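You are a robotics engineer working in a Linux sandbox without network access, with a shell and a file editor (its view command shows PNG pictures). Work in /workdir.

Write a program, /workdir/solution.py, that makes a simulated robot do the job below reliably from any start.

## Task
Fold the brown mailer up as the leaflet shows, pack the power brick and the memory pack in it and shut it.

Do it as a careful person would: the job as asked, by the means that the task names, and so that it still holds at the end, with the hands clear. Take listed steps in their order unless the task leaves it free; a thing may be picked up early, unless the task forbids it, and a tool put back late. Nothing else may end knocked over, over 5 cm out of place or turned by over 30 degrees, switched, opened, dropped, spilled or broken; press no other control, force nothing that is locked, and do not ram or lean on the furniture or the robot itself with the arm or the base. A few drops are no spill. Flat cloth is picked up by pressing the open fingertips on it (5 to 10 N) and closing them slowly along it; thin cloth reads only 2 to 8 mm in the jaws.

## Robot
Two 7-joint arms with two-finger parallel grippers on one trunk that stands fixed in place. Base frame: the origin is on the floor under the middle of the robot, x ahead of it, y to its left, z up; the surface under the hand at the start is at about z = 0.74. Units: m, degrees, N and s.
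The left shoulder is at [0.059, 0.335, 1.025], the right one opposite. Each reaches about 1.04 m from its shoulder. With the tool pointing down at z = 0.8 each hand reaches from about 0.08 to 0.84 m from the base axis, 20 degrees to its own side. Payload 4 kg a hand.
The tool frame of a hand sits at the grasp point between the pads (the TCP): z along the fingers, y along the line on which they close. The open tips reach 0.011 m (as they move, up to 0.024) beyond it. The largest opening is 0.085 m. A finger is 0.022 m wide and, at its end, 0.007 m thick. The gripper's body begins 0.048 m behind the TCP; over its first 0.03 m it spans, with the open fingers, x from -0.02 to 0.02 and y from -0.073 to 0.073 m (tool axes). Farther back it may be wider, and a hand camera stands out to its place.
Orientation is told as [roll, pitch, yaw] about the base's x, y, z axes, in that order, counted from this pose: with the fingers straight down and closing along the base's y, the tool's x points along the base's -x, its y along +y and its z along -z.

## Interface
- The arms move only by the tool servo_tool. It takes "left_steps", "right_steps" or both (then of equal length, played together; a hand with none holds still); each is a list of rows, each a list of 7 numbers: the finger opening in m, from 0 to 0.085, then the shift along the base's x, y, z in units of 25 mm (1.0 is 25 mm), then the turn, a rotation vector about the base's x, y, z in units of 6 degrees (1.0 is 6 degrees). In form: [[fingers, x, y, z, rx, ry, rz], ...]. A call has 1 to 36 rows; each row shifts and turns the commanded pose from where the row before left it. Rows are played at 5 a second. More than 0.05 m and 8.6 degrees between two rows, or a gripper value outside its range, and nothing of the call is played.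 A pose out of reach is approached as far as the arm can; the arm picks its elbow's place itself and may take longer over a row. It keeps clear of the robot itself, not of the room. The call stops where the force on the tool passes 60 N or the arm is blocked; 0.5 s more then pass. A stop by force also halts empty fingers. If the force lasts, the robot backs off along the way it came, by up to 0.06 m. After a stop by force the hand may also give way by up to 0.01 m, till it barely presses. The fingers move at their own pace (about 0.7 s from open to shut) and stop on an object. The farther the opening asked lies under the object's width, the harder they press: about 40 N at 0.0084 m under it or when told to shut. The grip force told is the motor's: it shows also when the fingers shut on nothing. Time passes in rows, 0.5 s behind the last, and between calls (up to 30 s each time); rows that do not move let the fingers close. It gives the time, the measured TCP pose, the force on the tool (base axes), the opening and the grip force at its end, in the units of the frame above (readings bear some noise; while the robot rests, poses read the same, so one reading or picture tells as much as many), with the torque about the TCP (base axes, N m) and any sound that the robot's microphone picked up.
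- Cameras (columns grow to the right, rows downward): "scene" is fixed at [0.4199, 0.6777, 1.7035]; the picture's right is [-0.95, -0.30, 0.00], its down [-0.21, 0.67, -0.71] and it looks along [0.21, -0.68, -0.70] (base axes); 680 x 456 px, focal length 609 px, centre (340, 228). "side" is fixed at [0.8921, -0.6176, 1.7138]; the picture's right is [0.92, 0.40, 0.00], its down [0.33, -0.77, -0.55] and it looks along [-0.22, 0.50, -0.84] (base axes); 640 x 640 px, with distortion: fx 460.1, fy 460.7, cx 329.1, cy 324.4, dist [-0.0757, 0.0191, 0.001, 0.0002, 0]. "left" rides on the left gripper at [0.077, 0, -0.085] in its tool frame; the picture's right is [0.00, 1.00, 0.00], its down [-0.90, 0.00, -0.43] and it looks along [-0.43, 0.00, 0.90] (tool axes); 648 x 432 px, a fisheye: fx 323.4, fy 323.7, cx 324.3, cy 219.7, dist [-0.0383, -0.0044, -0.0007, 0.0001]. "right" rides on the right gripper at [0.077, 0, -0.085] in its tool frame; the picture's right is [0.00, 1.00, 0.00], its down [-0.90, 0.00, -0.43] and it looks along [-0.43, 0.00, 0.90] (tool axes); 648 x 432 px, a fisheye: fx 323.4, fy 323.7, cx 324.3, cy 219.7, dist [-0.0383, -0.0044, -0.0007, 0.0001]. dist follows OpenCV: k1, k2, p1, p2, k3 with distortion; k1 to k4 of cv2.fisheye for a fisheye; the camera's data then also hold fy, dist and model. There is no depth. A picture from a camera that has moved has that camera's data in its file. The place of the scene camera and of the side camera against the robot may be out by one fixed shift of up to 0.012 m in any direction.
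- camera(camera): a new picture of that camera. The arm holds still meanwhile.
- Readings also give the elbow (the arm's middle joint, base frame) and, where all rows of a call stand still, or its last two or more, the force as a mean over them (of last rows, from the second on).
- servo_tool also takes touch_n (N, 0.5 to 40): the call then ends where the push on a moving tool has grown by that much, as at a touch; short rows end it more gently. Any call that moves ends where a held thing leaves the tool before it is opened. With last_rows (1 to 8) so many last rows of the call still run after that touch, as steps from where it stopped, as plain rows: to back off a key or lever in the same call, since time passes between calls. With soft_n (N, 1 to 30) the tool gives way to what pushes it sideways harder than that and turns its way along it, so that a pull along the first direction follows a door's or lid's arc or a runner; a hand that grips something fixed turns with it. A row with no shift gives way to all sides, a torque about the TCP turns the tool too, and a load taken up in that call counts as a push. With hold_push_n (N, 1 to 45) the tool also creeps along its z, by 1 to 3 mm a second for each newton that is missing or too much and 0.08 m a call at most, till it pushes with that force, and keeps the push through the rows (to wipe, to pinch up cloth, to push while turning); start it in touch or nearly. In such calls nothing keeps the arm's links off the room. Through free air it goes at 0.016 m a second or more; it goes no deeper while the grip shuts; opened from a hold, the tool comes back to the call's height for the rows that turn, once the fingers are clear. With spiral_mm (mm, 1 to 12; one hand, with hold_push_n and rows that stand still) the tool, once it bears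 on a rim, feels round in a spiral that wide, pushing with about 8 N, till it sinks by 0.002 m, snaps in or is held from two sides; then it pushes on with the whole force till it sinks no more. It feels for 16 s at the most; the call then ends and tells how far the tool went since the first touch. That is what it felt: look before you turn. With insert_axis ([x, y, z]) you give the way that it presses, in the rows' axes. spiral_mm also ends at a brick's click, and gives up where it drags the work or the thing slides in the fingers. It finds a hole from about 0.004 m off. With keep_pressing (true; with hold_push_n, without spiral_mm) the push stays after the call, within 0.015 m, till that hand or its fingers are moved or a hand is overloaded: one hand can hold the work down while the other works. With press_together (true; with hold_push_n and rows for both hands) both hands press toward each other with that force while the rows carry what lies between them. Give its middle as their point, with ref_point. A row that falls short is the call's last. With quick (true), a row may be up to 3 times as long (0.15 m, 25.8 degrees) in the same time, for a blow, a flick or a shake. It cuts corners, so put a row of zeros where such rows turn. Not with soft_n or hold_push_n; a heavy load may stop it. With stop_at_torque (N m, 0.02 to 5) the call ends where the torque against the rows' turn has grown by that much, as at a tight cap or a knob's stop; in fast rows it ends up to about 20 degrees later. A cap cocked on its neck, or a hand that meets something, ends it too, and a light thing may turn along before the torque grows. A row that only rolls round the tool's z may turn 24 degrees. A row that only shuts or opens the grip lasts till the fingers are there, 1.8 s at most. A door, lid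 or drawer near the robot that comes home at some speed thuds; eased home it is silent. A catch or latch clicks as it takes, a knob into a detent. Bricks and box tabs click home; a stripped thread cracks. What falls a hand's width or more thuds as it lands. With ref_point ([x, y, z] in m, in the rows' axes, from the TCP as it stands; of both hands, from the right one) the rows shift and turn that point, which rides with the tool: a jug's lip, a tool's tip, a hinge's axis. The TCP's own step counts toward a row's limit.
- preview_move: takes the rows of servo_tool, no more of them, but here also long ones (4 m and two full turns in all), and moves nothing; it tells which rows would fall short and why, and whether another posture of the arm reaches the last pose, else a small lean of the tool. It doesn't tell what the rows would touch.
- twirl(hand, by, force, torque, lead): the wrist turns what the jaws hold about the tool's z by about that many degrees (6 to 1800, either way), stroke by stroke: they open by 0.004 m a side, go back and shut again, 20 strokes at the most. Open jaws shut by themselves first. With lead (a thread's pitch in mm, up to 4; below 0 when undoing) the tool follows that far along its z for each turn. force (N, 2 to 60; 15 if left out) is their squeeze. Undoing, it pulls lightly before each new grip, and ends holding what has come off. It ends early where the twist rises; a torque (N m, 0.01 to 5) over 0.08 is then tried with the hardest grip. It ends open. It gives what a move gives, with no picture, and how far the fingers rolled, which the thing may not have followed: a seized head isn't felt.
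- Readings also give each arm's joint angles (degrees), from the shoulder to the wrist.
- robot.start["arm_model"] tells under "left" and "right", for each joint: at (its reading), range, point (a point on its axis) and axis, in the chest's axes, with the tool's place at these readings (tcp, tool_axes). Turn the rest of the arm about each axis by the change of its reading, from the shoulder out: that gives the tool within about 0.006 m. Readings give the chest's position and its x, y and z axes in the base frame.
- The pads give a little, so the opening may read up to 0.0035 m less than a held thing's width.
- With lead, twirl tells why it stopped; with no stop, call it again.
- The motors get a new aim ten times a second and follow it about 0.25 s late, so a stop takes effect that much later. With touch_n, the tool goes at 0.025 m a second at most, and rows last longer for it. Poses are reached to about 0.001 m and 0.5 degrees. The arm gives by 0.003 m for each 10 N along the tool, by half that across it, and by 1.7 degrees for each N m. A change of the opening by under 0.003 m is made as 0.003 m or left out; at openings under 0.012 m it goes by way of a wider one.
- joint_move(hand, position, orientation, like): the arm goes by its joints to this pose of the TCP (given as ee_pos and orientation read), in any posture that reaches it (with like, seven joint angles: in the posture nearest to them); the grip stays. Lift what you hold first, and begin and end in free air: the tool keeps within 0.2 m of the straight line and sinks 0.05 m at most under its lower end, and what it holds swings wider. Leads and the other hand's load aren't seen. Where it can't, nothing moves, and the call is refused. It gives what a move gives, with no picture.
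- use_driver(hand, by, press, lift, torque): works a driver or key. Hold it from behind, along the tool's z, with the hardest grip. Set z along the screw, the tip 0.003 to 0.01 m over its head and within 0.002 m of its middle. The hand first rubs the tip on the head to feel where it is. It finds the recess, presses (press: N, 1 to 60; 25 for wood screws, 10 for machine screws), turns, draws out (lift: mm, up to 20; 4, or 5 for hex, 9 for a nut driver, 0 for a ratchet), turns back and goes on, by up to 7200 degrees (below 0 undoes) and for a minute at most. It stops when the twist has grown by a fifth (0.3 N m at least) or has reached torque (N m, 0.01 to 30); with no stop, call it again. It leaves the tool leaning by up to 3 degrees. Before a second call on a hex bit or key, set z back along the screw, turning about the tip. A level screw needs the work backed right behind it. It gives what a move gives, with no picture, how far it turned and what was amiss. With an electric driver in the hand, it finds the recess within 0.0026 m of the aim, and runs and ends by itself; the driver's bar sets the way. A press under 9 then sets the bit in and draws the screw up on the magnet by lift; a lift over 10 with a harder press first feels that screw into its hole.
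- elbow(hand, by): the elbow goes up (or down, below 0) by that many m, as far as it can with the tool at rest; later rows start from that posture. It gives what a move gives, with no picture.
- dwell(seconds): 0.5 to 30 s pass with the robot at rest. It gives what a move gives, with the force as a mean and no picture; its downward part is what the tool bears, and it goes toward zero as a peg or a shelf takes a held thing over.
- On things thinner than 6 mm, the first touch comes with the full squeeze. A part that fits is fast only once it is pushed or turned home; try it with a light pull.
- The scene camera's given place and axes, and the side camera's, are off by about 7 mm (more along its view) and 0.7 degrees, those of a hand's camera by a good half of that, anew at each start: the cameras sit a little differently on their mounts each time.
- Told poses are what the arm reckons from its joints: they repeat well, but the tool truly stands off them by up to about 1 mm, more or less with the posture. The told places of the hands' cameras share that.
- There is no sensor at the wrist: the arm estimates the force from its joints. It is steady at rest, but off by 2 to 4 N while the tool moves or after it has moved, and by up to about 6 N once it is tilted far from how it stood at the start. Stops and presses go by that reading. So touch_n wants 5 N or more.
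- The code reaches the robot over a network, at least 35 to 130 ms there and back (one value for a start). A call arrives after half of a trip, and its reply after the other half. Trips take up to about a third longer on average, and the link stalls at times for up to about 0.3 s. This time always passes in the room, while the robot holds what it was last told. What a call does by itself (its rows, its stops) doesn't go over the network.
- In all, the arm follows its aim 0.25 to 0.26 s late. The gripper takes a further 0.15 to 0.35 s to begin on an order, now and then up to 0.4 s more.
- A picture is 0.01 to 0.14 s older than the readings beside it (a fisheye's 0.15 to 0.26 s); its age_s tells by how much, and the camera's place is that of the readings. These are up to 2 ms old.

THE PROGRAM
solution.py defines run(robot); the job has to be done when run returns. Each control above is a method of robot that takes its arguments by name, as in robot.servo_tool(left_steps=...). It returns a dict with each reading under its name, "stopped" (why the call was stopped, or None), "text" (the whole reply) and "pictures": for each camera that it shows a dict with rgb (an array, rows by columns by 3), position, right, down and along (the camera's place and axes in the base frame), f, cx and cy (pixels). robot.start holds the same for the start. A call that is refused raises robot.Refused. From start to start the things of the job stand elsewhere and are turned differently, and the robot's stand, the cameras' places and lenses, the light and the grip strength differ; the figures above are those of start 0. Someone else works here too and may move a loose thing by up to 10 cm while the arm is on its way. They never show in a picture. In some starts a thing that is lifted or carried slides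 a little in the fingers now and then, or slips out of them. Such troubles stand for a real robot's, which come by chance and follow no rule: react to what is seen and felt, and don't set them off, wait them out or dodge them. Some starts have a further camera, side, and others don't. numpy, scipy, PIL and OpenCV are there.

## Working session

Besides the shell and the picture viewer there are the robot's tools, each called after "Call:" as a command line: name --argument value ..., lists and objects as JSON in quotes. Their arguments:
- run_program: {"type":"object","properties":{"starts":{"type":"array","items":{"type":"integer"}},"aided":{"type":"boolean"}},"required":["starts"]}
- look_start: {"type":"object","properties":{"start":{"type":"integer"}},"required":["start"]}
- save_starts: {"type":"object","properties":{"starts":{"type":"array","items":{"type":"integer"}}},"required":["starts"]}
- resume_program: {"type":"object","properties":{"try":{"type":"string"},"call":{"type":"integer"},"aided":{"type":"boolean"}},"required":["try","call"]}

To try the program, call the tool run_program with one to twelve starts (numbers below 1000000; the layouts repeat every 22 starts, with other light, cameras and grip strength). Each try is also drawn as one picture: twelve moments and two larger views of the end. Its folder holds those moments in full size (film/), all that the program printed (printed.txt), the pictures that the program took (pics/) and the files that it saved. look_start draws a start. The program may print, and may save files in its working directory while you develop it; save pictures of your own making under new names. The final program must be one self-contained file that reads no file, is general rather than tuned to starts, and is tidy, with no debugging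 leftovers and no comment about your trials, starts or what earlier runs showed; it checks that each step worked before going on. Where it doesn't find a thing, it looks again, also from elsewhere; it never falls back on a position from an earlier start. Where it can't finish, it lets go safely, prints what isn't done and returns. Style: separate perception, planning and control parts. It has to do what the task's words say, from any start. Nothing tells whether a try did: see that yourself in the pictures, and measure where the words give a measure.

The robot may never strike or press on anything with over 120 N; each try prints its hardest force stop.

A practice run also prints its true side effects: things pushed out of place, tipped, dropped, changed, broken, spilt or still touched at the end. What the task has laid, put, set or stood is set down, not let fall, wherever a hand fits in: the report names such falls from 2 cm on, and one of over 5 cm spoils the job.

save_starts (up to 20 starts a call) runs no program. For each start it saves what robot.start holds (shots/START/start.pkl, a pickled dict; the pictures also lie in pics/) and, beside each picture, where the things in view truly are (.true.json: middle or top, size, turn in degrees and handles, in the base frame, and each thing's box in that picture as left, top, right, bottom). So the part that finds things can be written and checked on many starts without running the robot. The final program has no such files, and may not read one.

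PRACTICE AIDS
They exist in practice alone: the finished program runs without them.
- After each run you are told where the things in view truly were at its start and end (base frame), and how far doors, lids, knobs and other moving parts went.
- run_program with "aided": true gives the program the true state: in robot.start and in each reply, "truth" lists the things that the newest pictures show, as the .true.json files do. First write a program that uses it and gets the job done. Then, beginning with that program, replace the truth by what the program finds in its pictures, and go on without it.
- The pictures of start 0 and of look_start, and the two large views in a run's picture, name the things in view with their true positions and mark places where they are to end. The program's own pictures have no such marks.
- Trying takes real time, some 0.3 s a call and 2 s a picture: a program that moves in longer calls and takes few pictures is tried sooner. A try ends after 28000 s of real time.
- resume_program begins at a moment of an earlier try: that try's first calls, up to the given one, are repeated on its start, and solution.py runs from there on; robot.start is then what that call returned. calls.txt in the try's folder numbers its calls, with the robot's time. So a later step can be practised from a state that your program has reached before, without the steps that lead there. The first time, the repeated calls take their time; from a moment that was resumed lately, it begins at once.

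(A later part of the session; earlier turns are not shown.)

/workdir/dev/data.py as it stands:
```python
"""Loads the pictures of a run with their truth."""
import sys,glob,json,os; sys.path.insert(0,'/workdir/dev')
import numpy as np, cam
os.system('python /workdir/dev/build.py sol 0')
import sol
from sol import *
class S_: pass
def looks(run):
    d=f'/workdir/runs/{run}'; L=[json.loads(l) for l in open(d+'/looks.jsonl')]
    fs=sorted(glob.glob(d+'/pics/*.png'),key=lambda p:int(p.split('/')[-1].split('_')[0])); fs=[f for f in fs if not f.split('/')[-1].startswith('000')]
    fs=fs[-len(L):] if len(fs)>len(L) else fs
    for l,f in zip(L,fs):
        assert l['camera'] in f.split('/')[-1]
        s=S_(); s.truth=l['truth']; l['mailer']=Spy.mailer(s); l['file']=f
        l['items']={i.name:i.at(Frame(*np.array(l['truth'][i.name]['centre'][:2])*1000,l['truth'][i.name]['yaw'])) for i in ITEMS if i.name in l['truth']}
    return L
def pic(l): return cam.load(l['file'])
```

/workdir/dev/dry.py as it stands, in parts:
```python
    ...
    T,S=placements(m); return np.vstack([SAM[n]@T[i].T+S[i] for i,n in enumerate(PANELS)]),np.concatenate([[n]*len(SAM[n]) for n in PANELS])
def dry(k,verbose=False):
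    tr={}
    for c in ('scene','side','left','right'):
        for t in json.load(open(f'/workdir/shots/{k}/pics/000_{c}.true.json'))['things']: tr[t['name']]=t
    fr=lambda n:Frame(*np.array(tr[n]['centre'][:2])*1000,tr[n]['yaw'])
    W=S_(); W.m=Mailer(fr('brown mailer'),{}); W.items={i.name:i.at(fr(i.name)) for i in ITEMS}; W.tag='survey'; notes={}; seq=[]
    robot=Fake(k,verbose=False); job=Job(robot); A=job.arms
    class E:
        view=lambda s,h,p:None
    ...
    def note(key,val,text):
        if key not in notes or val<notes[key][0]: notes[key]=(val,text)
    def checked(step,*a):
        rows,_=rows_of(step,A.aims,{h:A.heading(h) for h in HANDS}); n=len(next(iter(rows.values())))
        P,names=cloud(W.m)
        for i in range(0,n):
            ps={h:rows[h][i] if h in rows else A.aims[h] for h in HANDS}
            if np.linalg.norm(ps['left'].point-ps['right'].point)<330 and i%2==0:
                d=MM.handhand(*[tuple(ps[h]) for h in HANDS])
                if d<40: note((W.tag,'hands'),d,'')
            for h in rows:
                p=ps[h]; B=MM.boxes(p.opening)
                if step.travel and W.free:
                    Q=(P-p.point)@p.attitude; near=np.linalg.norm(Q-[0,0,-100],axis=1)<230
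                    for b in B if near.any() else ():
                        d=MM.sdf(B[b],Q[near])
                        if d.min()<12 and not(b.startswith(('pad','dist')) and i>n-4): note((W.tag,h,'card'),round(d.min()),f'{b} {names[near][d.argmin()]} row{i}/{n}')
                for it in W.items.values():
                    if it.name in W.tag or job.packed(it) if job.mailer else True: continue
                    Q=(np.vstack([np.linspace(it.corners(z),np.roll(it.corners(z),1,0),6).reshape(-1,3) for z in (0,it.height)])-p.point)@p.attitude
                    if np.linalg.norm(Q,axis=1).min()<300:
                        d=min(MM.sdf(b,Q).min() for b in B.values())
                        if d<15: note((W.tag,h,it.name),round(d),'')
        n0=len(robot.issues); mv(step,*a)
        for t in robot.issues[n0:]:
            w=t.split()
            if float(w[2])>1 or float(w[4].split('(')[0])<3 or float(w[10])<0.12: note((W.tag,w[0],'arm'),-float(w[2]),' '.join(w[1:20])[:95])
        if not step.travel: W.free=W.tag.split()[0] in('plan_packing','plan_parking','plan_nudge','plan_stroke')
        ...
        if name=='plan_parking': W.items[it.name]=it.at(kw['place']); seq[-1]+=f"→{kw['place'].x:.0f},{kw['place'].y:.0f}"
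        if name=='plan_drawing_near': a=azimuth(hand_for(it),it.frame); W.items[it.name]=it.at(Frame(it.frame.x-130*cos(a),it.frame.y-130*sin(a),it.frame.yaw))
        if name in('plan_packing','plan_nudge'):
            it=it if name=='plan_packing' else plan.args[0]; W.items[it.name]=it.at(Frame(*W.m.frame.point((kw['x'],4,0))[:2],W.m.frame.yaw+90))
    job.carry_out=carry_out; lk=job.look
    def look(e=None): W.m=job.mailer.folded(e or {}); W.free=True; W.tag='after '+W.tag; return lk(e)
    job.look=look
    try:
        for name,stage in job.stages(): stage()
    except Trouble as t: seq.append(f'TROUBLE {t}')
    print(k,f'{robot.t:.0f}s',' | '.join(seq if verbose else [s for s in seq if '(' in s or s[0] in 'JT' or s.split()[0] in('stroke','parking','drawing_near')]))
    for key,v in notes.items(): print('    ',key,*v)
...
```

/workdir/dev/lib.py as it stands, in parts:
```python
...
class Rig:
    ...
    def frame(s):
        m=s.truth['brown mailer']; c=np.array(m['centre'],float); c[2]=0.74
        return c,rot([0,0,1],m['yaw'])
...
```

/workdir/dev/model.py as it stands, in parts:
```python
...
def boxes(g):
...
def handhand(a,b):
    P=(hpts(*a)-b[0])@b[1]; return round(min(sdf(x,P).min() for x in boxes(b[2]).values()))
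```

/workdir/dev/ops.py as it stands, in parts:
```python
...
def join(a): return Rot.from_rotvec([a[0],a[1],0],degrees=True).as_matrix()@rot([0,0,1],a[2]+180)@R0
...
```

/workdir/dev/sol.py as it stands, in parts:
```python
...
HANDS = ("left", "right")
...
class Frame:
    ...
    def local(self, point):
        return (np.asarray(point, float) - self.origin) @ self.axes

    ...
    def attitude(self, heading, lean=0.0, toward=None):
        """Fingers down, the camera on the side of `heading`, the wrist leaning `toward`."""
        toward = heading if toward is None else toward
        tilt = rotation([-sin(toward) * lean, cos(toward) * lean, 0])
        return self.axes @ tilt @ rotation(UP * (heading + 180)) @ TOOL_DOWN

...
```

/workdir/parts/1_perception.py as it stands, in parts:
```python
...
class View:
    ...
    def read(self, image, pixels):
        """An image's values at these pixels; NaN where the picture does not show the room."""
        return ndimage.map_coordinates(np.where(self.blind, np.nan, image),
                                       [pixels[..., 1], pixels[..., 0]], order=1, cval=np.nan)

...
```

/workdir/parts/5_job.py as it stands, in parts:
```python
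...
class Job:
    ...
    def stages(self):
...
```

```bash
cd /workdir; cat dev/ops.py | cut -c1-240; cat dev/model.py | sed -n 1,80p | cut -c1-220
```

```text
from lib import *
from lib import print
import model as M
OTHER={'left':'right','right':'left'}
def split(R,h):
    u=-R[:,2]; lean=np.degrees(np.arccos(np.clip(u[2],-1,1))); az=np.arctan2(u[1],u[0])
    v=lean*np.array([-np.sin(az),np.cos(az),0.0]); Y=Rot.from_rotvec(v,degrees=True).as_matrix().T@R
    lo=-140 if h=='right' else -220
    return np.r_[v[:2],(np.degrees(np.arctan2(Y[1,0],Y[0,0]))-lo)%360+lo]
def join(a): return Rot.from_rotvec([a[0],a[1],0],degrees=True).as_matrix()@rot([0,0,1],a[2]+180)@R0
class Rig2(Rig):
    def _move(s,left,right,v,w,hold,**kw):
        paths={h:p for h,p in (('left',left),('right',right)) if p}
        rows={h:[] for h in paths}; cur={h:(*s.cmd[h],s.g[h]) for h in paths}
        for i in range(max(map(len,paths.values()))):
            seg={}
            for h,P in paths.items():
                p,R,g=P[min(i,len(P)-1)]
                seg[h]=(cur[h][0] if p is None else np.array(p,float),cur[h][1] if R is None else R,cur[h][2] if g is None else g)
            A={h:(split(cur[h][1],h),split(seg[h][1],h)) for h in paths}
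            n=int(max(max(1,np.ceil(np.linalg.norm(seg[h][0]-cur[h][0])/v-1e-6),np.ceil(np.linalg.norm(A[h][1]-A[h][0])/w-1e-6)) for h in paths))
            for h in paths:
                d=(seg[h][0]-cur[h][0])/n; Rp=cur[h][1]
                for k in range(1,n+1):
                    Rk=join(A[h][0]+(A[h][1]-A[h][0])*k/n)
                    rows[h].append([float(seg[h][2]),*map(float,d/0.025),*map(float,Rot.from_matrix(Rk@Rp.T).as_rotvec(degrees=True)/6)]); Rp=Rk
                cur[h]=seg[h]
        for h in paths: rows[h]+=[[float(cur[h][2]),0,0,0,0,0,0]]*hold
        N=len(next(iter(rows.values())))
        for a in range(0,N,36):
            r=s.note(s.r.servo_tool(**{h+'_steps':rows[h][a:a+36] for h in rows},**kw))
            short=any('out of reach' in k for k in r)
            if r.get('sound'): print('   sound',r['sound'])
            if short: print('   joints',r['left_joint angles'],r['right_joint angles'])
            if short and s.strict: raise RuntimeError('short')
            if r['stopped'] or short: break
        for h in paths:
            s.g[h]=cur[h][2]
            if r['stopped'] or short or 'hold_push_n' in kw or 'soft_n' in kw: s.sync(h)
            else: s.cmd[h]=cur[h][:2]
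        return r
    def go(s,h,*pts,v=0.04,w=7.5,**kw): return s.move(**{h:list(pts)},v=v,w=w,**kw)
    def fine(s,h,p,R,g=None):
        for _ in range(2):
            e=s.meas(h)[0]-p; a=np.degrees(np.linalg.norm(Rot.from_matrix(s.meas(h)[1]@R.T).as_rotvec()))
            if np.linalg.norm(e)<0.0007 and a<0.7: break
            s.sync(h); s.move(**{h:[(p,R,g)]},v=0.02,hold=1)
    def back(s,h,d,g=None): p,R=s.cmd[h]; return (p-R[:,2]*d,R,g)
    def up(s,h,d,g=None): p,R=s.cmd[h]; return (p+[0,0,d],R,g)
def tipat(F,P,R,off=(0,0),g=0.0): return (F.W(*P)-R@np.array([off[0]/1000,off[1]/1000,tip(g)]),R,g)
def hold(g,h,F,xy,R,fz=25,via=()):
    p=tipat(F,(*xy,3+low(R)),R)[0]; g.go(h,*via,(p+[0,0,0.012],R,0.0),hold=1); g.sync(h); f0=g.force(h)
    p=p-[0,0,0.008]; g.go(h,(p,R,None),v=0.006,hold=2)
    for i in range(2): f=g.force(h)-f0; p=p+np.r_[f[:2]/2.0,-(fz-f[2])/1.6]/1000; g.go(h,(p,R,None),v=0.005,hold=2)
def unhold(g,h,d=0.03): p,R=g.meas(h); g.go(h,(p+[0,0,0.003],R,None),(p+[0,0,d],R,None),v=0.01)
def between(F,G,t): return Box(*(F.c[:2]+(G.c[:2]-F.c[:2])*t),F.yaw+(G.yaw-F.yaw)*t)
def cage(g,F,G,Z=-1.2):
    def at(F,c,z): return dict(left=tipat(F,(-169.2-c,-70-c,z),F.att(180)),right=tipat(F,(169.2+c,70+c,z),F.att(0)))
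    def mv(*P,**kw): g.move(left=[p['left'] for p in P],right=[p['right'] for p in P],**kw)
    mv(at(F,8,120),at(F,8,6),v=0.04,hold=1); g.sync('left'); g.sync('right')
    mv(at(F,8,Z),at(F,1.2,Z),v=0.005)
    mv(*[at(between(F,G,t),1.2,Z) for t in np.linspace(0,1,7)[1:]],v=0.012,w=3,hold=1)
    mv(at(G,6,Z),at(G,6,80),v=0.02)
def front(g,F):
    R=F.att(90,45,270); X=25; RH=F.att(180)
    hold(g,'left',F,(-20,25),RH,via=[tipat(F,(-20,25,80),RH)])
    g.go('right',*[tipat(F,P,R,(11,0)) for P in ((X,-140,60),(X,-138,20),(X,-136,-24))],hold=1); g.sync('right')
    P=lambda t: tipat(F,M.pt({'front':t},'front',X,-111.4,-1.4),R,(11,0))
    g.go('right',*[P(t) for t in np.linspace(-25,139,22)],v=0.01); g.dwell(5)
    g.go('right',*[P(t) for t in np.linspace(139,62,9)],v=0.015); g.go('right',g.up('right',0.06)); unhold(g,'left',0.1)
def wall_pose(F,h,ang,r=42,tilt=0,lift=0,w=0.0,pivot=245):
    Q=F.R@rot([0,1,0],-tilt)@F.R.T; c=F.W(-pivot*np.sign(tilt),0,0)
    R=F.att(0 if h=='right' else 180,90-ang,270); p=F.W(*M.pt({'front':ang},'front',0,-61.4-r)); return (c+Q@(p-c)+[0,0,lift/1000],Q@R,w)
def take(g,h,F,ang):
    g.go(h,wall_pose(F,h,ang,r=125,w=.045),hold=1); g.sync(h); g.go(h,wall_pose(F,h,ang,w=.045),v=0.02); g.go(h,(None,None,0.0),hold=3)
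def carry(g,h,F,G,ang):
    g.go(h,*[wall_pose(between(F,G,t),h,ang,lift=1.5) for t in np.linspace(0,1,7)],v=0.02,w=5,hold=1)
def letgo(g,h,F,ang):
    g.go(h,wall_pose(F,h,ang),v=0.01,w=3); g.go(h,(None,None,0.045),hold=3); g.go(h,wall_pose(F,h,ang,r=125,w=.045))
SIDE={'right':1,'left':-1}; KEY={1:'R',-1:'L'}
def finger_pts(R,depth=(0,)):
    return np.array([R@np.array([x,y,-d]) for x in(-11,11) for y in(-7,7) for d in depth])
def against(F,R,P,n,depth=(0,)):
    """tip pose such that the finger touches the face through P (outer normal n, box frame)"""
    k=-(finger_pts(F.R.T@R,depth)@n).min()
    return tipat(F,np.array(P)+n*k,R)
def face(ang,name,x,y):
    Q,t=M.fk(ang)[name]; return Q@np.array([x,y,-1.4])+t,-Q[:,2]
def back(g,F,ang):
    R=F.att(270,55,90); z0=1.5+22*np.sin(np.radians(55))
    g.move(right=[wall_pose(F,'right',ang,tilt=15,lift=2)],left=[tipat(F,(40,345,60),R,(11,0))],v=0.04,hold=1); g.sync('left'); g.show('tilt',F)
    g.go('left',tipat(F,(40,340,z0),R,(11,0)),tipat(F,(40,289,z0),R,(11,0)),v=0.02)
    letgo(g,'right',F,ang); g.show('lowered',F)
    RH=F.att(0,48,180)
    hold(g,'right',F,(-142,-20),RH,via=[tipat(F,(-142,-20,100),RH)]); g.show('held',F)
    def P(t):
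        p,n=face({'back':t},'flap',np.interp(t,(5,50),(40,-40)),np.interp(t,(5,50),(289,275))); return against(F,R,p,n,(0,np.interp(t,(5,50),(26,36))))
    g.go('left',*[P(t) for t in np.linspace(8,146,20)],v=0.03); g.dwell(5); g.show('over',F); g.pic('side')
    g.go('left',*[P(t) for t in np.linspace(146,68,10)],v=0.035); g.go('left',g.back('left',0.06))
    unhold(g,'right',0.1); g.show('back free',F)
def ear_path(F,s,end,wall):
    name=('bear' if end>0 else 'fear')+KEY[s]; wn='back' if end>0 else 'front'
    def P(a,gap=0):
        p,n=face({wn:wall,name:a},name,s*145,end*(61.4+np.interp(a,(0,90),(15,18))))
        K=((0,180,54,4),(45,180,54,0),(90,180,50,-5),(120,180,30,-35),(150,180,30,-60)) if end>0 else ((0,90,36,-14),(45,80,38,-5),(90,65,38,0),(120,55,25,0),(150,70,8,0))
        K=np.array(K); head,lean,az=(np.interp(a,K[:,0],K[:,i]) for i in (1,2,3))
        R=F.att(90+s*(head-90),lean,90+s*(az-90))
        return against(F,R,p+n*gap,n)
    return P
def ears(g,F,h,fw,bw,top=150):
    s=SIDE[h]; o=OTHER[h]; RH=F.att(90+90*s,18,90+90*s)
    hold(g,o,F,(-55*s,-5),RH,via=[tipat(F,(-55*s,-5,130),RH)])
    for end,wall in ((1,bw),(-1,fw)):
        P=ear_path(F,s,end,wall); p,R,_=P(0,20)
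        g.go(h,(p+F.R@[s*0.05,0,0.075],R,0.0),(p+F.R@[s*0.03,0,0.02],R,0.0),(p,R,0.0),hold=1); g.sync(h)
        g.go(h,*[P(a) for a in np.linspace(0,top,17)],v=0.012); g.dwell(4); g.show('ear over',F,[h])
        g.go(h,*[P(a) for a in np.linspace(top,70,9)],v=0.015); g.go(h,g.back(h,0.1)); g.show('ear free',F,[h])
    unhold(g,o,0.13)
QREST=np.array([-18,17,-24,97,7,68,-8.]); I0=Box(0,0,0)
def restpose(h): return (np.array([0.46,-0.33*SIDE[h],1.0]),I0.att(0),0.0)
def rest(g,*hands):
    g.move(**{h:[restpose(h)] for h in hands},v=0.045,w=8)
    for h in hands:
        if np.abs(np.array(g.last[h+'_joint angles'])-QREST).max()>20:
            q=g.last[h+'_joint angles']; g.jmove(h,*restpose(h)[:2],like=QREST); print('   posture',h,q,g.last[h+'_joint angles'])
def side_up(g,F,h,pivot,top=92):
    s=SIDE[h]; o=OTHER[h]; ang=80; k=KEY[s]
    R=F.att(90+90*s,55,90-90*s); z0=1.5+22*np.sin(np.radians(55))
    g.go(o,wall_pose(F,o,ang,r=190,w=.045)); take(g,o,F,ang); g.show('taken',F)
    tilt=np.degrees(55/(245+pivot))
    g.move(**{o:[wall_pose(F,o,ang,tilt=s*tilt,lift=2,pivot=pivot)]*2,h:[tipat(F,(s*285,0,120),R,(11,0)),tipat(F,(s*275,0,60),R,(11,0))]},v=0.04,hold=1); g.sync(h); g.show('tilt',F)
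    g.go(h,tipat(F,(s*270,0,z0),R,(11,0)),tipat(F,(s*224,0,z0),R,(11,0)),v=0.02)
    letgo(g,o,F,ang); g.show('lowered',F)
    RH=F.att(90+90*s,8,90+90*s)
    hold(g,o,F,(10*s,-5),RH,via=[tipat(F,(10*s,-5,130),RH)]); g.show('held',F)
    def P(t):
        p,n=face({'outer'+k:t},'inner'+k,s*np.interp(t,(8,50),(224,215)),0); return against(F,R,p,n,(0,np.interp(t,(5,50),(26,36))))
    g.go(h,*[P(t) for t in np.linspace(10,top,13)],v=0.025); g.dwell(4); g.show('up',F); g.pic('side')
    g.go(h,*[P(t) for t in np.linspace(top,40,7)],v=0.03); g.go(h,g.back(h,0.06)); unhold(g,o,0.13); g.show('free',F)
def jaws(F,s,x,z,w,lean=0,y=-8):
    """inner fingertip's inner edge at (x,z) of the side s; opening w (mm)"""
    R=F.att(270,lean,90-90*s)
    u=F.R.T@R[:,1]; u=u*np.sign(u[0])*s
    return tipat(F,np.array([s*x,y,z])+u*w/2,R,g=w/1000)
def roll_path(F,s,W=56):
    out=[]
    def backedge(x,z,L): return jaws(F,s,x+7*np.cos(np.radians(L)),z-7*np.sin(np.radians(L)),W,L)
    for t in np.linspace(40,90,6):
        a=np.radians(t); r=np.interp(t,(30,90),(124,120)); L=np.interp(t,(45,90),(60,30))
        out.append((f'o{t:.0f}',backedge(103.3+r*np.cos(a)+1.4*np.sin(a),1.4+r*np.sin(a)-1.4*np.cos(a),L)))
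    for t in np.linspace(0,90,7)[1:]:
        a=np.radians(t); r=np.interp(t,(0,90),(52,50))
        out.append((f't{t:.0f}',backedge(103.3-r*np.sin(a)+1.4*np.cos(a),69.4+r*np.cos(a)+1.4*np.sin(a),np.interp(t,(0,75),(30,6)))))
    for t,r in ((12,40),(24,41),(36,43),(48,46),(56,50),(62,55),(68,59)):
        a=np.radians(t); x=96.4-r*np.cos(a)-1.4*np.sin(a); z=68.4-r*np.sin(a)+1.4*np.cos(a)
        out.append((f'i{t:.0f}',jaws(F,s,x,z,min(W,np.interp(t,(0,60),(114,105.5))-x),np.interp(t,(0,50),(6,0)))))
    for w in (26,21,16,11,0): out.append((f'w{w}',jaws(F,s,104.7-max(w,10),13,max(w,10))[:2]+(w/1000,)))
    return out
def brace_pose(F,s,fw,bw,down=0,x=103):
    """both fingertips on the sloping edges of the ears of side s"""
    b=M.pt({'back':bw},'back',0,61.4+61.5,38.5+0)[1:]; f=M.pt({'front':fw},'front',0,-61.4-55.5,50)[1:]
    d=b-f; lean=15.0; R=F.att(90-90*s,lean,270); u=np.array([np.cos(np.radians(lean)),np.sin(np.radians(lean))])
    w=max(d@u-14,14); m=(b+f)/2
    return tipat(F,(s*x,m[0],m[1]-down),R,g=w/1000)
def pinch_pose(F,s,fw,bw,down=0,x=102):
    """both fingertips on the top edges of the ears of side s"""
    b=M.pt({'back':bw},'back',0,61.4+65.0,31.0)[1:]; f=M.pt({'front':fw},'front',0,-61.4-59.8,42.5)[1:]
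    d=b-f; lean=np.degrees(np.arctan2(d[1],d[0])); R=F.att(90-90*s,lean,270)
    w=min(85,np.linalg.norm(d)-14); m=(b+f)/2
    return tipat(F,(s*x,m[0],m[1]-down),R,g=w/1000)
def brace(g,F,h,fw,bw):
    s=SIDE[h]
    g.go(h,pinch_pose(F,s,fw,bw,-50),hold=4); g.go(h,pinch_pose(F,s,fw,bw,-6),hold=1); g.sync(h)
    g.go(h,pinch_pose(F,s,fw,bw,9),v=0.006,hold=2); g.show('landed',F)
    for t in np.linspace(0,1,9)[1:]:
        g.go(h,pinch_pose(F,s,fw+(92-fw)*t,bw+(90-bw)*t,9),hold=1); g.show('drag',F,[h])
def roll(g,F,h,fw=None,bw=None):
    s=SIDE[h]; o=OTHER[h]; P=roll_path(F,s); p,R,w=P[0][1]; RH=F.att(90+90*s)
    hold(g,o,F,(-60*s,-8),RH,via=[tipat(F,(-60*s,-8,130),RH)])
    g.go(h,(p+F.R@[s*0.03,0,0.08],R,w),(p+F.R@[s*0.015,0,0],R,w),hold=1); g.sync(h)
    g.go(h,*[w for n,w in P[:11]],v=0.012,hold=1); g.show('half',F)
    if fw: unhold(g,o,0.1); g.show('unheld',F); brace(g,F,o,fw,bw); g.pic('side')
    g.go(h,*[w for n,w in P[11:18]],v=0.006,hold=1); g.show('down',F,[h])
    g.go(h,*[w for n,w in P[18:] for _ in range(2)],hold=3); g.show('shut',F,[h])
    g.go(h,(None,None,0.03),hold=4); g.go(h,g.back(h,0.085)); g.show('open',F,[h]); seat(g,F,h); unhold(g,o,0.13)
def seat(g,F,h):
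    s=SIDE[h]; R=F.att(270)
    g.go(h,tipat(F,(s*97,-8,90),R),hold=3); g.go(h,tipat(F,(s*97,-8,76),R),hold=1); g.sync(h)
    for z in (68,62,56): g.go(h,tipat(F,(s*97,-8,z),R),v=0.005,hold=2); g.show('seat',F,[h])
    g.go(h,tipat(F,(s*97,-8,130),R)); g.show('seated',F,[h])
def item_pose(F,head,w,z=0,lean=18,at=(0,0)):
    """F: frame of the item; tip 8 mm over what it stands on"""
    return tipat(F,(*at,8+z),F.att(head,lean),g=w/1000)
def pack(g,F,h,name,X,push=0):
    t=g.truth[name]; W=t['size'][1]*1000; yaw=t['yaw']+(180 if np.cos(np.radians(t['yaw']))>0 else 0); I=Box(*t['centre'][:2],yaw)
    lift=lambda P,d,w=None:(P[0]+[0,0,d],P[1],w)
    P=item_pose(I,0,W)
    g.go(h,lift(P,0.12,0.08),hold=1); g.sync(h); g.go(h,lift(P,0,0.08),v=0.02); g.go(h,(None,None,W/1000-0.009),hold=4); g.show('grip',F,[h])
    Q=item_pose(F,270,W,2.8,at=(X,6))
    g.go(h,lift(P,0.14),v=0.03); g.go(h,(Q[0]+F.R@[0.3*SIDE[h],-0.04,0.12],Q[1],None),(Q[0]+F.R@[0,-0.04,0.12],Q[1],None),(Q[0]+F.R@[0,-0.004,0.075],Q[1],None),hold=1); g.sync(h)
    g.go(h,lift(Q,0.01),v=0.02); g.go(h,lift(Q,0),v=0.005,hold=1); g.show('set',F,[h])
    g.go(h,(None,None,W/1000+0.007),hold=4); g.go(h,g.back(h,0.13),v=0.025)
    if push:
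        R=F.att(270,12); x0=X-W/2-16
        g.go(h,tipat(F,(x0,4,80),R),hold=3); g.go(h,tipat(F,(x0,4,10),R),v=0.025); g.go(h,tipat(F,(push-W/2-7,4,10),R),v=0.01); g.go(h,tipat(F,(push-W/2-12,4,10),R),tipat(F,(push-W/2-12,-20,130),R))
    t=g.truth[name]; print(name,np.round(F.R.T@(np.array(t['centre'])-F.c)*1000),t['yaw'])
def wing_path(F,s,lid=0):
    name='wing'+KEY[s]
    def P(a,gap=0):
        p,n=face({'back':90,'lid':lid,name:a},name,s*(92.2+np.interp(a,(0,90,165),(42,42,46))),129.5+52)
        K=np.array(((0,90,35,10),(45,60,35,-10),(90,10,35,-40),(130,-20,38,-65),(165,-20,42,-80))); head,lean,az=(np.interp(a,K[:,0],K[:,i]) for i in (1,2,3))
        R=F.att(90+s*(head-90),lean,90+s*(az-90))
        return against(F,R,p+n*gap,n,(0,14))
    return P
def hold_top(g,h,F,xy,R,z=69.4,fz=25):
    p=tipat(F,(*xy,z),R)[0]; g.go(h,(p+[0,0,0.07],R,0.0),(p+[0,0,0.012],R,0.0),hold=1); g.sync(h); f0=g.force(h)
    p=p-[0,0,0.008]; g.go(h,(p,R,None),v=0.006,hold=2)
    for i in range(2): f=g.force(h)-f0; p=p+np.r_[f[:2]/2.0,-(fz-f[2])/1.6]/1000; g.go(h,(p,R,None),v=0.005,hold=2)
def wing(g,F,h,top=160):
    s=SIDE[h]; o=OTHER[h]; RH=F.att(90+90*s,20,90+90*s)
    hold_top(g,o,F,(-55*s,-63),RH); g.show('held',F)
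    P=wing_path(F,s); p,R,_=P(0,15)
    g.go(h,(p+F.R@[s*0.08,0,0.05],R,0.0),(p+F.R@[s*0.04,0,0.0],R,0.0),(p,R,0.0),hold=1); g.sync(h)
    for a in np.linspace(0,top,9)[1:]: g.go(h,P(a-top/16),P(a),v=0.012,hold=1); g.show(f'w{a:.0f}',F,[h])
    g.dwell(4); g.show('over',F,[h]); g.pic('side')
    g.go(h,*[P(a) for a in np.linspace(top,75,9)],v=0.015); g.go(h,g.back(h,0.1)); unhold(g,o,0.1); g.show('free',F)
def flap(g,F,h,top=108,X=15):
    s=SIDE[h]
    def P(lid,a,dz=0):
        p=M.pt({'back':90,'lid':lid,'flap':a},'flap',s*X,310.5,np.interp(a,(0,12,45),(1.4,1.4,-1.4))); return tipat(F,p+[0,0,dz],F.att(270,np.interp(a,(0,top),(12,18))),(np.interp(a,(0,top),(0,-1)),0))
    g.go(h,tipat(F,(s*130,-40,280),F.att(270,12)),P(0,0,22),P(0,0,8),hold=1); g.sync(h)
    g.go(h,P(0,0,-3),v=0.004,hold=1); g.show('on edge',F,[h])
    g.go(h,P(5,4,-4),v=0.005,hold=1); g.show('dragged',F,[h])
    for l,a,dz in ((3,12,-8),(2,18,-11),(1,26,-12),(0,40,-7),(0,55,-3),(0,70,-2),(0,85,-2),(0,97,-2),(0,top,-2)):
        g.go(h,P(l,a,dz),v=0.005,hold=1); g.show(f'f{a:.0f}',F,[h])
    g.dwell(3); g.pic('side')
    g.go(h,*[P(0,a,1) for a in np.linspace(top,55,6)],v=0.01); g.go(h,g.back(h,0.03)); g.show('free',F,[h])
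def flap_pose(F,h,a,back=0,w=0.0,slant=30,cam=1,X=10,r=40):
    s=SIDE[h]; Q,t=M.fk({'back':90,'flap':a})['flap']; c,n=np.cos(np.radians(slant)),np.sin(np.radians(slant))
    z=-(Q@[s*n,c,0]); x=cam*(Q@[s*c,-n,0]); R=F.R@np.c_[x,np.cross(z,x),z]
    return tipat(F,Q@[s*X,249+r,0]+t-z*back,R)[:2]+(w,)
def flap2(g,F,h,top=108,cam=1):
    P=lambda a,b=0,w=0.0:flap_pose(F,h,a,b,w,cam=cam)
    g.go(h,P(12,110,.04),P(12,50,.04),hold=1); g.sync(h); g.go(h,P(8,0,.04),v=0.02); g.go(h,(None,None,0.0),hold=4); g.show('pinched',F,[h])
    for a in np.linspace(8,top,6)[1:]: g.go(h,P(a-13),P(a-7),P(a),hold=1); g.show(f'f{a:.0f}',F,[h])
    g.dwell(3); g.pic('side')
    g.go(h,*[P(a) for a in np.linspace(top,62,7)]); g.go(h,(None,None,0.035),hold=3); g.go(h,P(62,45,.035),P(30,60,.035)); g.show('free',F,[h])
def close_path(F,h,X=0,w=54,r=36):
    s=SIDE[h]; out=[]
    def at(edge,lean):
        R=F.att(90-90*s,lean,270); u=np.array([0,np.cos(np.radians(lean)),np.sin(np.radians(lean))])
        return tipat(F,edge+u*w/2,R,g=w/1000)
    def P(lid,a,lean,gap=0):
        p,n=face({'back':90,'lid':lid,'flap':a},'flap',X,249+r); u=np.array([0,np.cos(np.radians(lean)),np.sin(np.radians(lean))])
        return at(p+n*(gap+max(0,7*u@n)),lean)
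    out=[(0,55,P(0,55,8,25)),(0,55,P(0,55,8,6))]+[(0,a,P(0,a,8)) for a in (60,75,90,105)]
    out+=[(l,a,P(l,a,np.interp(l,(10,68),(8,22)))) for l,a in ((6,110),(15,110),(25,110),(35,110),(45,110),(52,110),(58,110),(63,110),(68,108))]
    def B(Y,z,lean): return at(np.array([X,Y,z])-w*np.array([0,np.cos(np.radians(lean)),np.sin(np.radians(lean))]),lean)
    out+=[(72,104,B(-18,96,20)),(75,102,B(-30,94,16)),(82,96,B(-34,82,12)),(90,90,B(-36,68,8))]
    return out
def side_top(F,h): s=SIDE[h]; return F.att(90-90*s,24,90-90*s)
def close(g,F,h):
    s=SIDE[h]; o=OTHER[h]; R=side_top(F,o); P=close_path(F,h)
    p=tipat(F,(-s*109.6,-15,68.5),R)[0]; g.go(o,(p-R[:,2]*0.1,R,0.0),hold=1)
    hold_top(g,o,F,(-s*109.6,-15),R,z=68.5); g.show('held',F)
    p,R,w=P[0][2]; g.go(h,(p+F.R@[s*0.05,-0.06,0.0],R,w),P[0][2],P[1][2],hold=1); g.sync(h)
    for l,a,p in P[2:]:
        g.go(h,p,v=0.008,hold=1); g.show(f'l{l} f{a}',F,[h])
        if l in (58,68,90): g.pic('side')
    g.dwell(5); g.go(h,g.up(h,0.12),v=0.02); g.show('free',F); unhold(g,o,0.1); g.show('end',F); g.pic('side')
def flap3_path(F,h,top=109,X=5,r=42):
    s=SIDE[h]
    def P(a,lean,w,back=0,ww=None):
        """the rear finger's inner tip edge on the flap's outer face"""
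        p,n=face({'back':90,'flap':a},'flap',s*X,249+r); u=np.array([0,np.cos(np.radians(lean)),np.sin(np.radians(lean))]); R=F.att(90-90*s,lean,270)
        return tipat(F,p-u*w/2-F.R.T@R[:,2]*back,R,g=w/1000)[:2]+(w/1000 if ww is None else ww,)
    mid=lambda a,back,w:P(a,a,2.8,back,w)
    return dict(near=[mid(22,70,.05),mid(12,35,.05)],on=[mid(6,0,.05)],turn=[mid(a,0,0.0) for a in np.linspace(6,62,9)],
      open=[P(62,62,w) for w in (12,12,12,20,20,28,28,36,36)],press=[P(a,l,36) for a,l in ((62,50),(64,40),(68,30),(75,24),(83,20),(92,20),(100,20),(top,20))],
      off=[P(a,20,36) for a in (98,86,74,62)]+[P(55,20,36,30)])
def flap3(g,F,h):
    P=flap3_path(F,h)
    g.go(h,*P['near'],hold=1); g.sync(h); g.go(h,*P['on'],v=0.02); g.go(h,(None,None,0.0),hold=4); g.show('pinched',F,[h])
    g.go(h,*P['turn'],hold=1); g.show('turned',F,[h]); g.go(h,*P['open'],hold=1); g.show('open',F,[h]); print(g.last[h+'_joint angles'])
    for p in P['press']: g.go(h,p,v=0.008,hold=1); g.show('press',F,[h])
    g.dwell(3); g.pic('side'); g.go(h,*P['off'],v=0.012); g.show('free',F,[h])
def finish(g,F,h):
    s=SIDE[h]; o=OTHER[h]; R=side_top(F,o); P=close_path(F,h)
    p=tipat(F,(-s*109.6,-15,68.5),R)[0]; g.go(o,(p-R[:,2]*0.1,R,0.0),hold=1)
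    hold_top(g,o,F,(-s*109.6,-15),R,z=68.5); g.show('held',F)
    flap(g,F,h)
    p,R,w=P[0][2]; g.go(h,(p+F.R@[0,-0.025,0.012],R,w),hold=2); g.go(h,P[0][2]); g.go(h,P[1][2],hold=1); g.sync(h)
    for l,a,p in P[2:]:
        g.go(h,p,v=0.008,hold=1); g.show(f'l{l} f{a}',F,[h])
        if l in (58,68,90): g.pic('side')
    g.dwell(5); g.go(h,g.up(h,0.12),v=0.02); g.show('free',F); unhold(g,o,0.1); g.show('end',F); g.pic('side')
"""Mailer model (mm) and hand boxes for offline checks."""
import numpy as np
from lib import rot, tip
H=1.4
def arc(cx,cy,r,a0,a1,n=5): return [(cx+r*np.cos(a),cy+r*np.sin(a)) for a in np.radians(np.linspace(a0,a1,n))]
def mir(P): return P+[(-x,y) for x,y in P[::-1]]
PAN={'base':(None,None,None,mir([(103.3,-61.4),(103.3,61.4)])),
 'front':('base',(0,-61.4),(-1,0),mir([(0,-119.4),(7,-122.3),(10,-129.4),(100,-129.4),(100,-61.4)])),
 'back':('base',(0,61.4),(1,0),mir([(100,61.4),(100,129.5)])),
 'lid':('back',(0,129.5),(1,0),mir([(92.2,129.5),(92.2,249)])),
 'flap':('lid',(0,249),(1,0),mir([(87,249)]+arc(62,285.5,25,0,90)))}
for s,k in ((1,'R'),(-1,'L')):
    f=lambda P,t=1:[(s*x,t*y) for x,y in P]
    ear=[(100,64.5),(154,64.5),(158.2,70),(158.2,112.5),(133.7,126),(100,128.5)]
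    PAN['fear'+k]=('front',(s*100,0),(0,-s),f(ear,-1)); PAN['bear'+k]=('back',(s*100,0),(0,-s),f(ear))
    PAN['wing'+k]=('lid',(s*92.2,0),(0,-s),f([(92.2,131.5),(112,138),(122,144.5),(132,154),(141.7,168),(151,182),(151,220),(92.2,241.5)]))
    PAN['outer'+k]=('base',(s*103.3,0),(0,-s),f([(103.3,-63),(171.3,-63),(171.3,63),(103.3,63)]))
    PAN['top'+k]=('outer'+k,(s*171.3,0),(0,-s),f([(171.3,-59.6),(178.3,-59.6),(178.3,59.6),(171.3,59.6)]))
    PAN['inner'+k]=('top'+k,(s*178.3,0),(0,-s),f([(178.3,-59.6),(245.3,-56.6),(245.3,56.6),(178.3,59.6)]))
def fk(ang):
    out={}
    for n,(par,pt,ax,_) in PAN.items():
        if par is None: out[n]=(np.eye(3),np.array([0,0,H])); continue
        R,t=out[par]; Q=rot([*ax,0],ang.get(n,0)); p=np.array([*pt,0.])
        out[n]=(R@Q,R@(p-Q@p)+t)
    return out
def pt(ang,n,x,y,z=0):
    R,t=fk(ang)[n]; return R@np.array([x,y,z],float)+t
import cv2
def samples(P,d=5):
    P=np.array(P,np.float32); o=[]
    for a,b in zip(P,np.roll(P,-1,0)): o+=list(np.linspace(a,b,int(np.linalg.norm(b-a)/2.5)+2))
    for x in np.arange(P[:,0].min(),P[:,0].max(),d):
        for y in np.arange(P[:,1].min(),P[:,1].max(),d):
            if cv2.pointPolygonTest(P,(float(x),float(y)),False)>0: o.append((x,y))
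    return np.c_[np.array(o),np.zeros(len(o))]
SAM={n:samples(v[3]) for n,v in PAN.items()}
def boxes(g):
    t=tip(g/1000)*1000; h=g/2; B={}
    k=63+11*g/85; zk=-64+24*g/85
    for s in (1,-1):
        Y=lambda a,b:(min(s*a,s*b),max(s*a,s*b))
        B[f'pad{s}']=((-11,11),Y(h,h+7),(t-37,t))
        B[f'dist{s}']=((-13.5,13.5),Y(h,h+15),(t-44,t-28))
        B[f'dist2{s}']=((-13.5,13.5),Y(h,h+32),(t-57,t-44))
        B[f'link{s}']=((-20,20),Y(h*0.5,(h+32+k)/2),(zk,t-50 if t-50>zk else zk+1))
        B[f'knuck{s}']=((-20,20),Y(0,k),(-80,zk+8))
    B['palm']=((-20,20),(-30,30),(-90,-48))
    B['base']=((-37.5,37.5),(-30,30),(-150,-80));B['base2']=((-22,22),(-42,42),(-150,-80))
    B['wrist']=((-45,45),(-25,25),(-300,-130));B['wrist2']=((-25,25),(-45,45),(-300,-130));B['wrist3']=((-36,36),(-36,36),(-300,-130))
    B['cam']=((62,100),(-21,21),(-112,-80)); B['vis']=((40,78),(-46,46),(-175,-145)); B['bbox']=((-57,-37),(-20,20),(-140,-88))
    return {n:np.array(b,float) for n,b in B.items()}
def sdf(b,P):
    q=np.abs(P-b.mean(1))-(b[:,1]-b[:,0])/2
def hpts(p,R,g):
    o=[]
    for b in boxes(g).values():
        G=np.stack(np.meshgrid(*[np.linspace(a,c,max(2,int((c-a)/12)+1)) for a,c in b]),-1).reshape(-1,3); o.append(G)
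    return np.vstack(o)@R.T+p
def clear(p,R,g,ang,skip=(),lim=8):
    """p in mm, box frame. list of (dist,part,panel)"""
    K=fk(ang); out=[]; B=boxes(g)
    for n,(Q,t) in K.items():
        P=(SAM[n]@Q.T+t-p)@R
        best={}
        for k,b in B.items():
            kk=k.rstrip('-1') if k[-1]=='1' else k
            if (kk,n) in skip or (kk,'*') in skip: continue
            best[kk]=min(best.get(kk,1e9),sdf(b,P).min()-H)
        k=min(best,key=best.get)
        if best[k]<lim: out.append((round(best[k]),k,n))
    for k,b in B.items():
        if k.startswith('pad'): continue
        z=(np.stack(np.meshgrid(*b),-1).reshape(-1,3)@R.T+p)[:,2].min()
        if z<lim: out.append((round(z),k,'table'))
    return sorted(out)
def handhand(a,b):
    P=(hpts(*a)-b[0])@b[1]; return round(min(sdf(x,P).min() for x in boxes(b[2]).values()))
```

```bash
cd /workdir; time python dev/dry.py 0
```

```text
0 754s Jl | Jr | parking brick→833,367 | stroke | front_wall | Jr | carry | Jr | back_wall | Jr | carry | Jr | ears right | ears left | outer_wall right | outer_wall left | Jl | inner_wall right(23) | Jr | inner_wall left(3) | Jl | packing memory | nudge | packing brick | wing right | wing left | flap | lid
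     ('plan_front_wall ', 'hands') 16 
     ('plan_ears right', 'hands') 30 
     ('plan_ears left', 'right', 'card') 8 link1 right front ear row15/16
     ('plan_ears left', 'hands') 31 
     ('plan_inner_wall right', 'hands') 29 
     ('plan_inner_wall left', 'right', 'card') 6 knuck-1 flap row12/16
     ('plan_inner_wall left', 'hands') 21 
     ('after plan_inner_wall left', 'right', 'card') 6 knuck-1 flap row0/18
     ('plan_wing left', 'right', 'card') 3 knuck-1 right wing row14/15
real	0m35.011s
user	0m34.552s
sys	0m0.168s
```

```bash
cd /workdir; python - <<'E'
import re
s=open('dev/dry.py').read()
s=s.replace("""                d=MM.handhand(*[tuple(ps[h]) for h in HANDS])
                if d<40: note((W.tag,'hands'),d,'')""","""                d,txt=hh(ps['left'],ps['right'])
                if d<33: note((W.tag,'hands'),d,txt+f" row{i}/{n} "+' '.join(str(np.round(W.m.frame.local(ps[h].point)).astype(int)) for h in HANDS))""")
s=s.replace("def dry(k","""def hh(a,b):
    o=[]
    for k,B in MM.boxes(a.opening).items():
        G=np.stack(np.meshgrid(*[np.linspace(x,y,max(2,int((y-x)/12)+1)) for x,y in B]),-1).reshape(-1,3); o.append((k,G))
    names=np.concatenate([[k]*len(G) for k,G in o]); P=(np.vstack([G for k,G in o])@a.attitude.T+a.point-b.point)@b.attitude; best=(1e9,'')
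    for k,B in MM.boxes(b.opening).items():
        d=MM.sdf(B,P); best=min(best,(d.min(),names[d.argmin()]+'/'+k))
    return round(best[0]),best[1]
def dry(k""")
s=s.replace("for name,stage in job.stages(): stage()","""for i,(name,stage) in enumerate(job.stages()):
            stage()
            if i==int(os.environ.get('UPTO',99)): break""")
open('dev/dry.py','w').write(s)
E
python dev/dry.py 0
```

```text
0 754s Jl | Jr | parking brick→833,367 | stroke | front_wall | Jr | carry | Jr | back_wall | Jr | carry | Jr | ears right | ears left | outer_wall right | outer_wall left | Jl | inner_wall right(23) | Jr | inner_wall left(3) | Jl | packing memory | nudge | packing brick | wing right | wing left | flap | lid
     ('plan_front_wall ', 'hands') 16 wrist2/cam row0/9 [-20  25  27] [ 25 -49  45]
     ('plan_ears right', 'hands') 30 bbox/cam row0/12 [-62  -5  29] [72 27 49]
     ('plan_ears left', 'right', 'card') 8 link1 right front ear row15/16
     ('plan_ears left', 'hands') 31 cam/bbox row0/12 [-72  27  49] [62 -5 29]
     ('plan_inner_wall right', 'hands') 29 bbox/knuck1 row0/3 [-60  -8  30] [ 92  -8 100]
     ('plan_inner_wall left', 'right', 'card') 6 knuck-1 flap row12/16
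     ('plan_inner_wall left', 'hands') 21 knuck-1/bbox row6/15 [-86  -8  72] [60 -8 27]
     ('after plan_inner_wall left', 'right', 'card') 6 knuck-1 flap row0/18
     ('plan_wing left', 'right', 'card') 3 knuck-1 right wing row14/15
```

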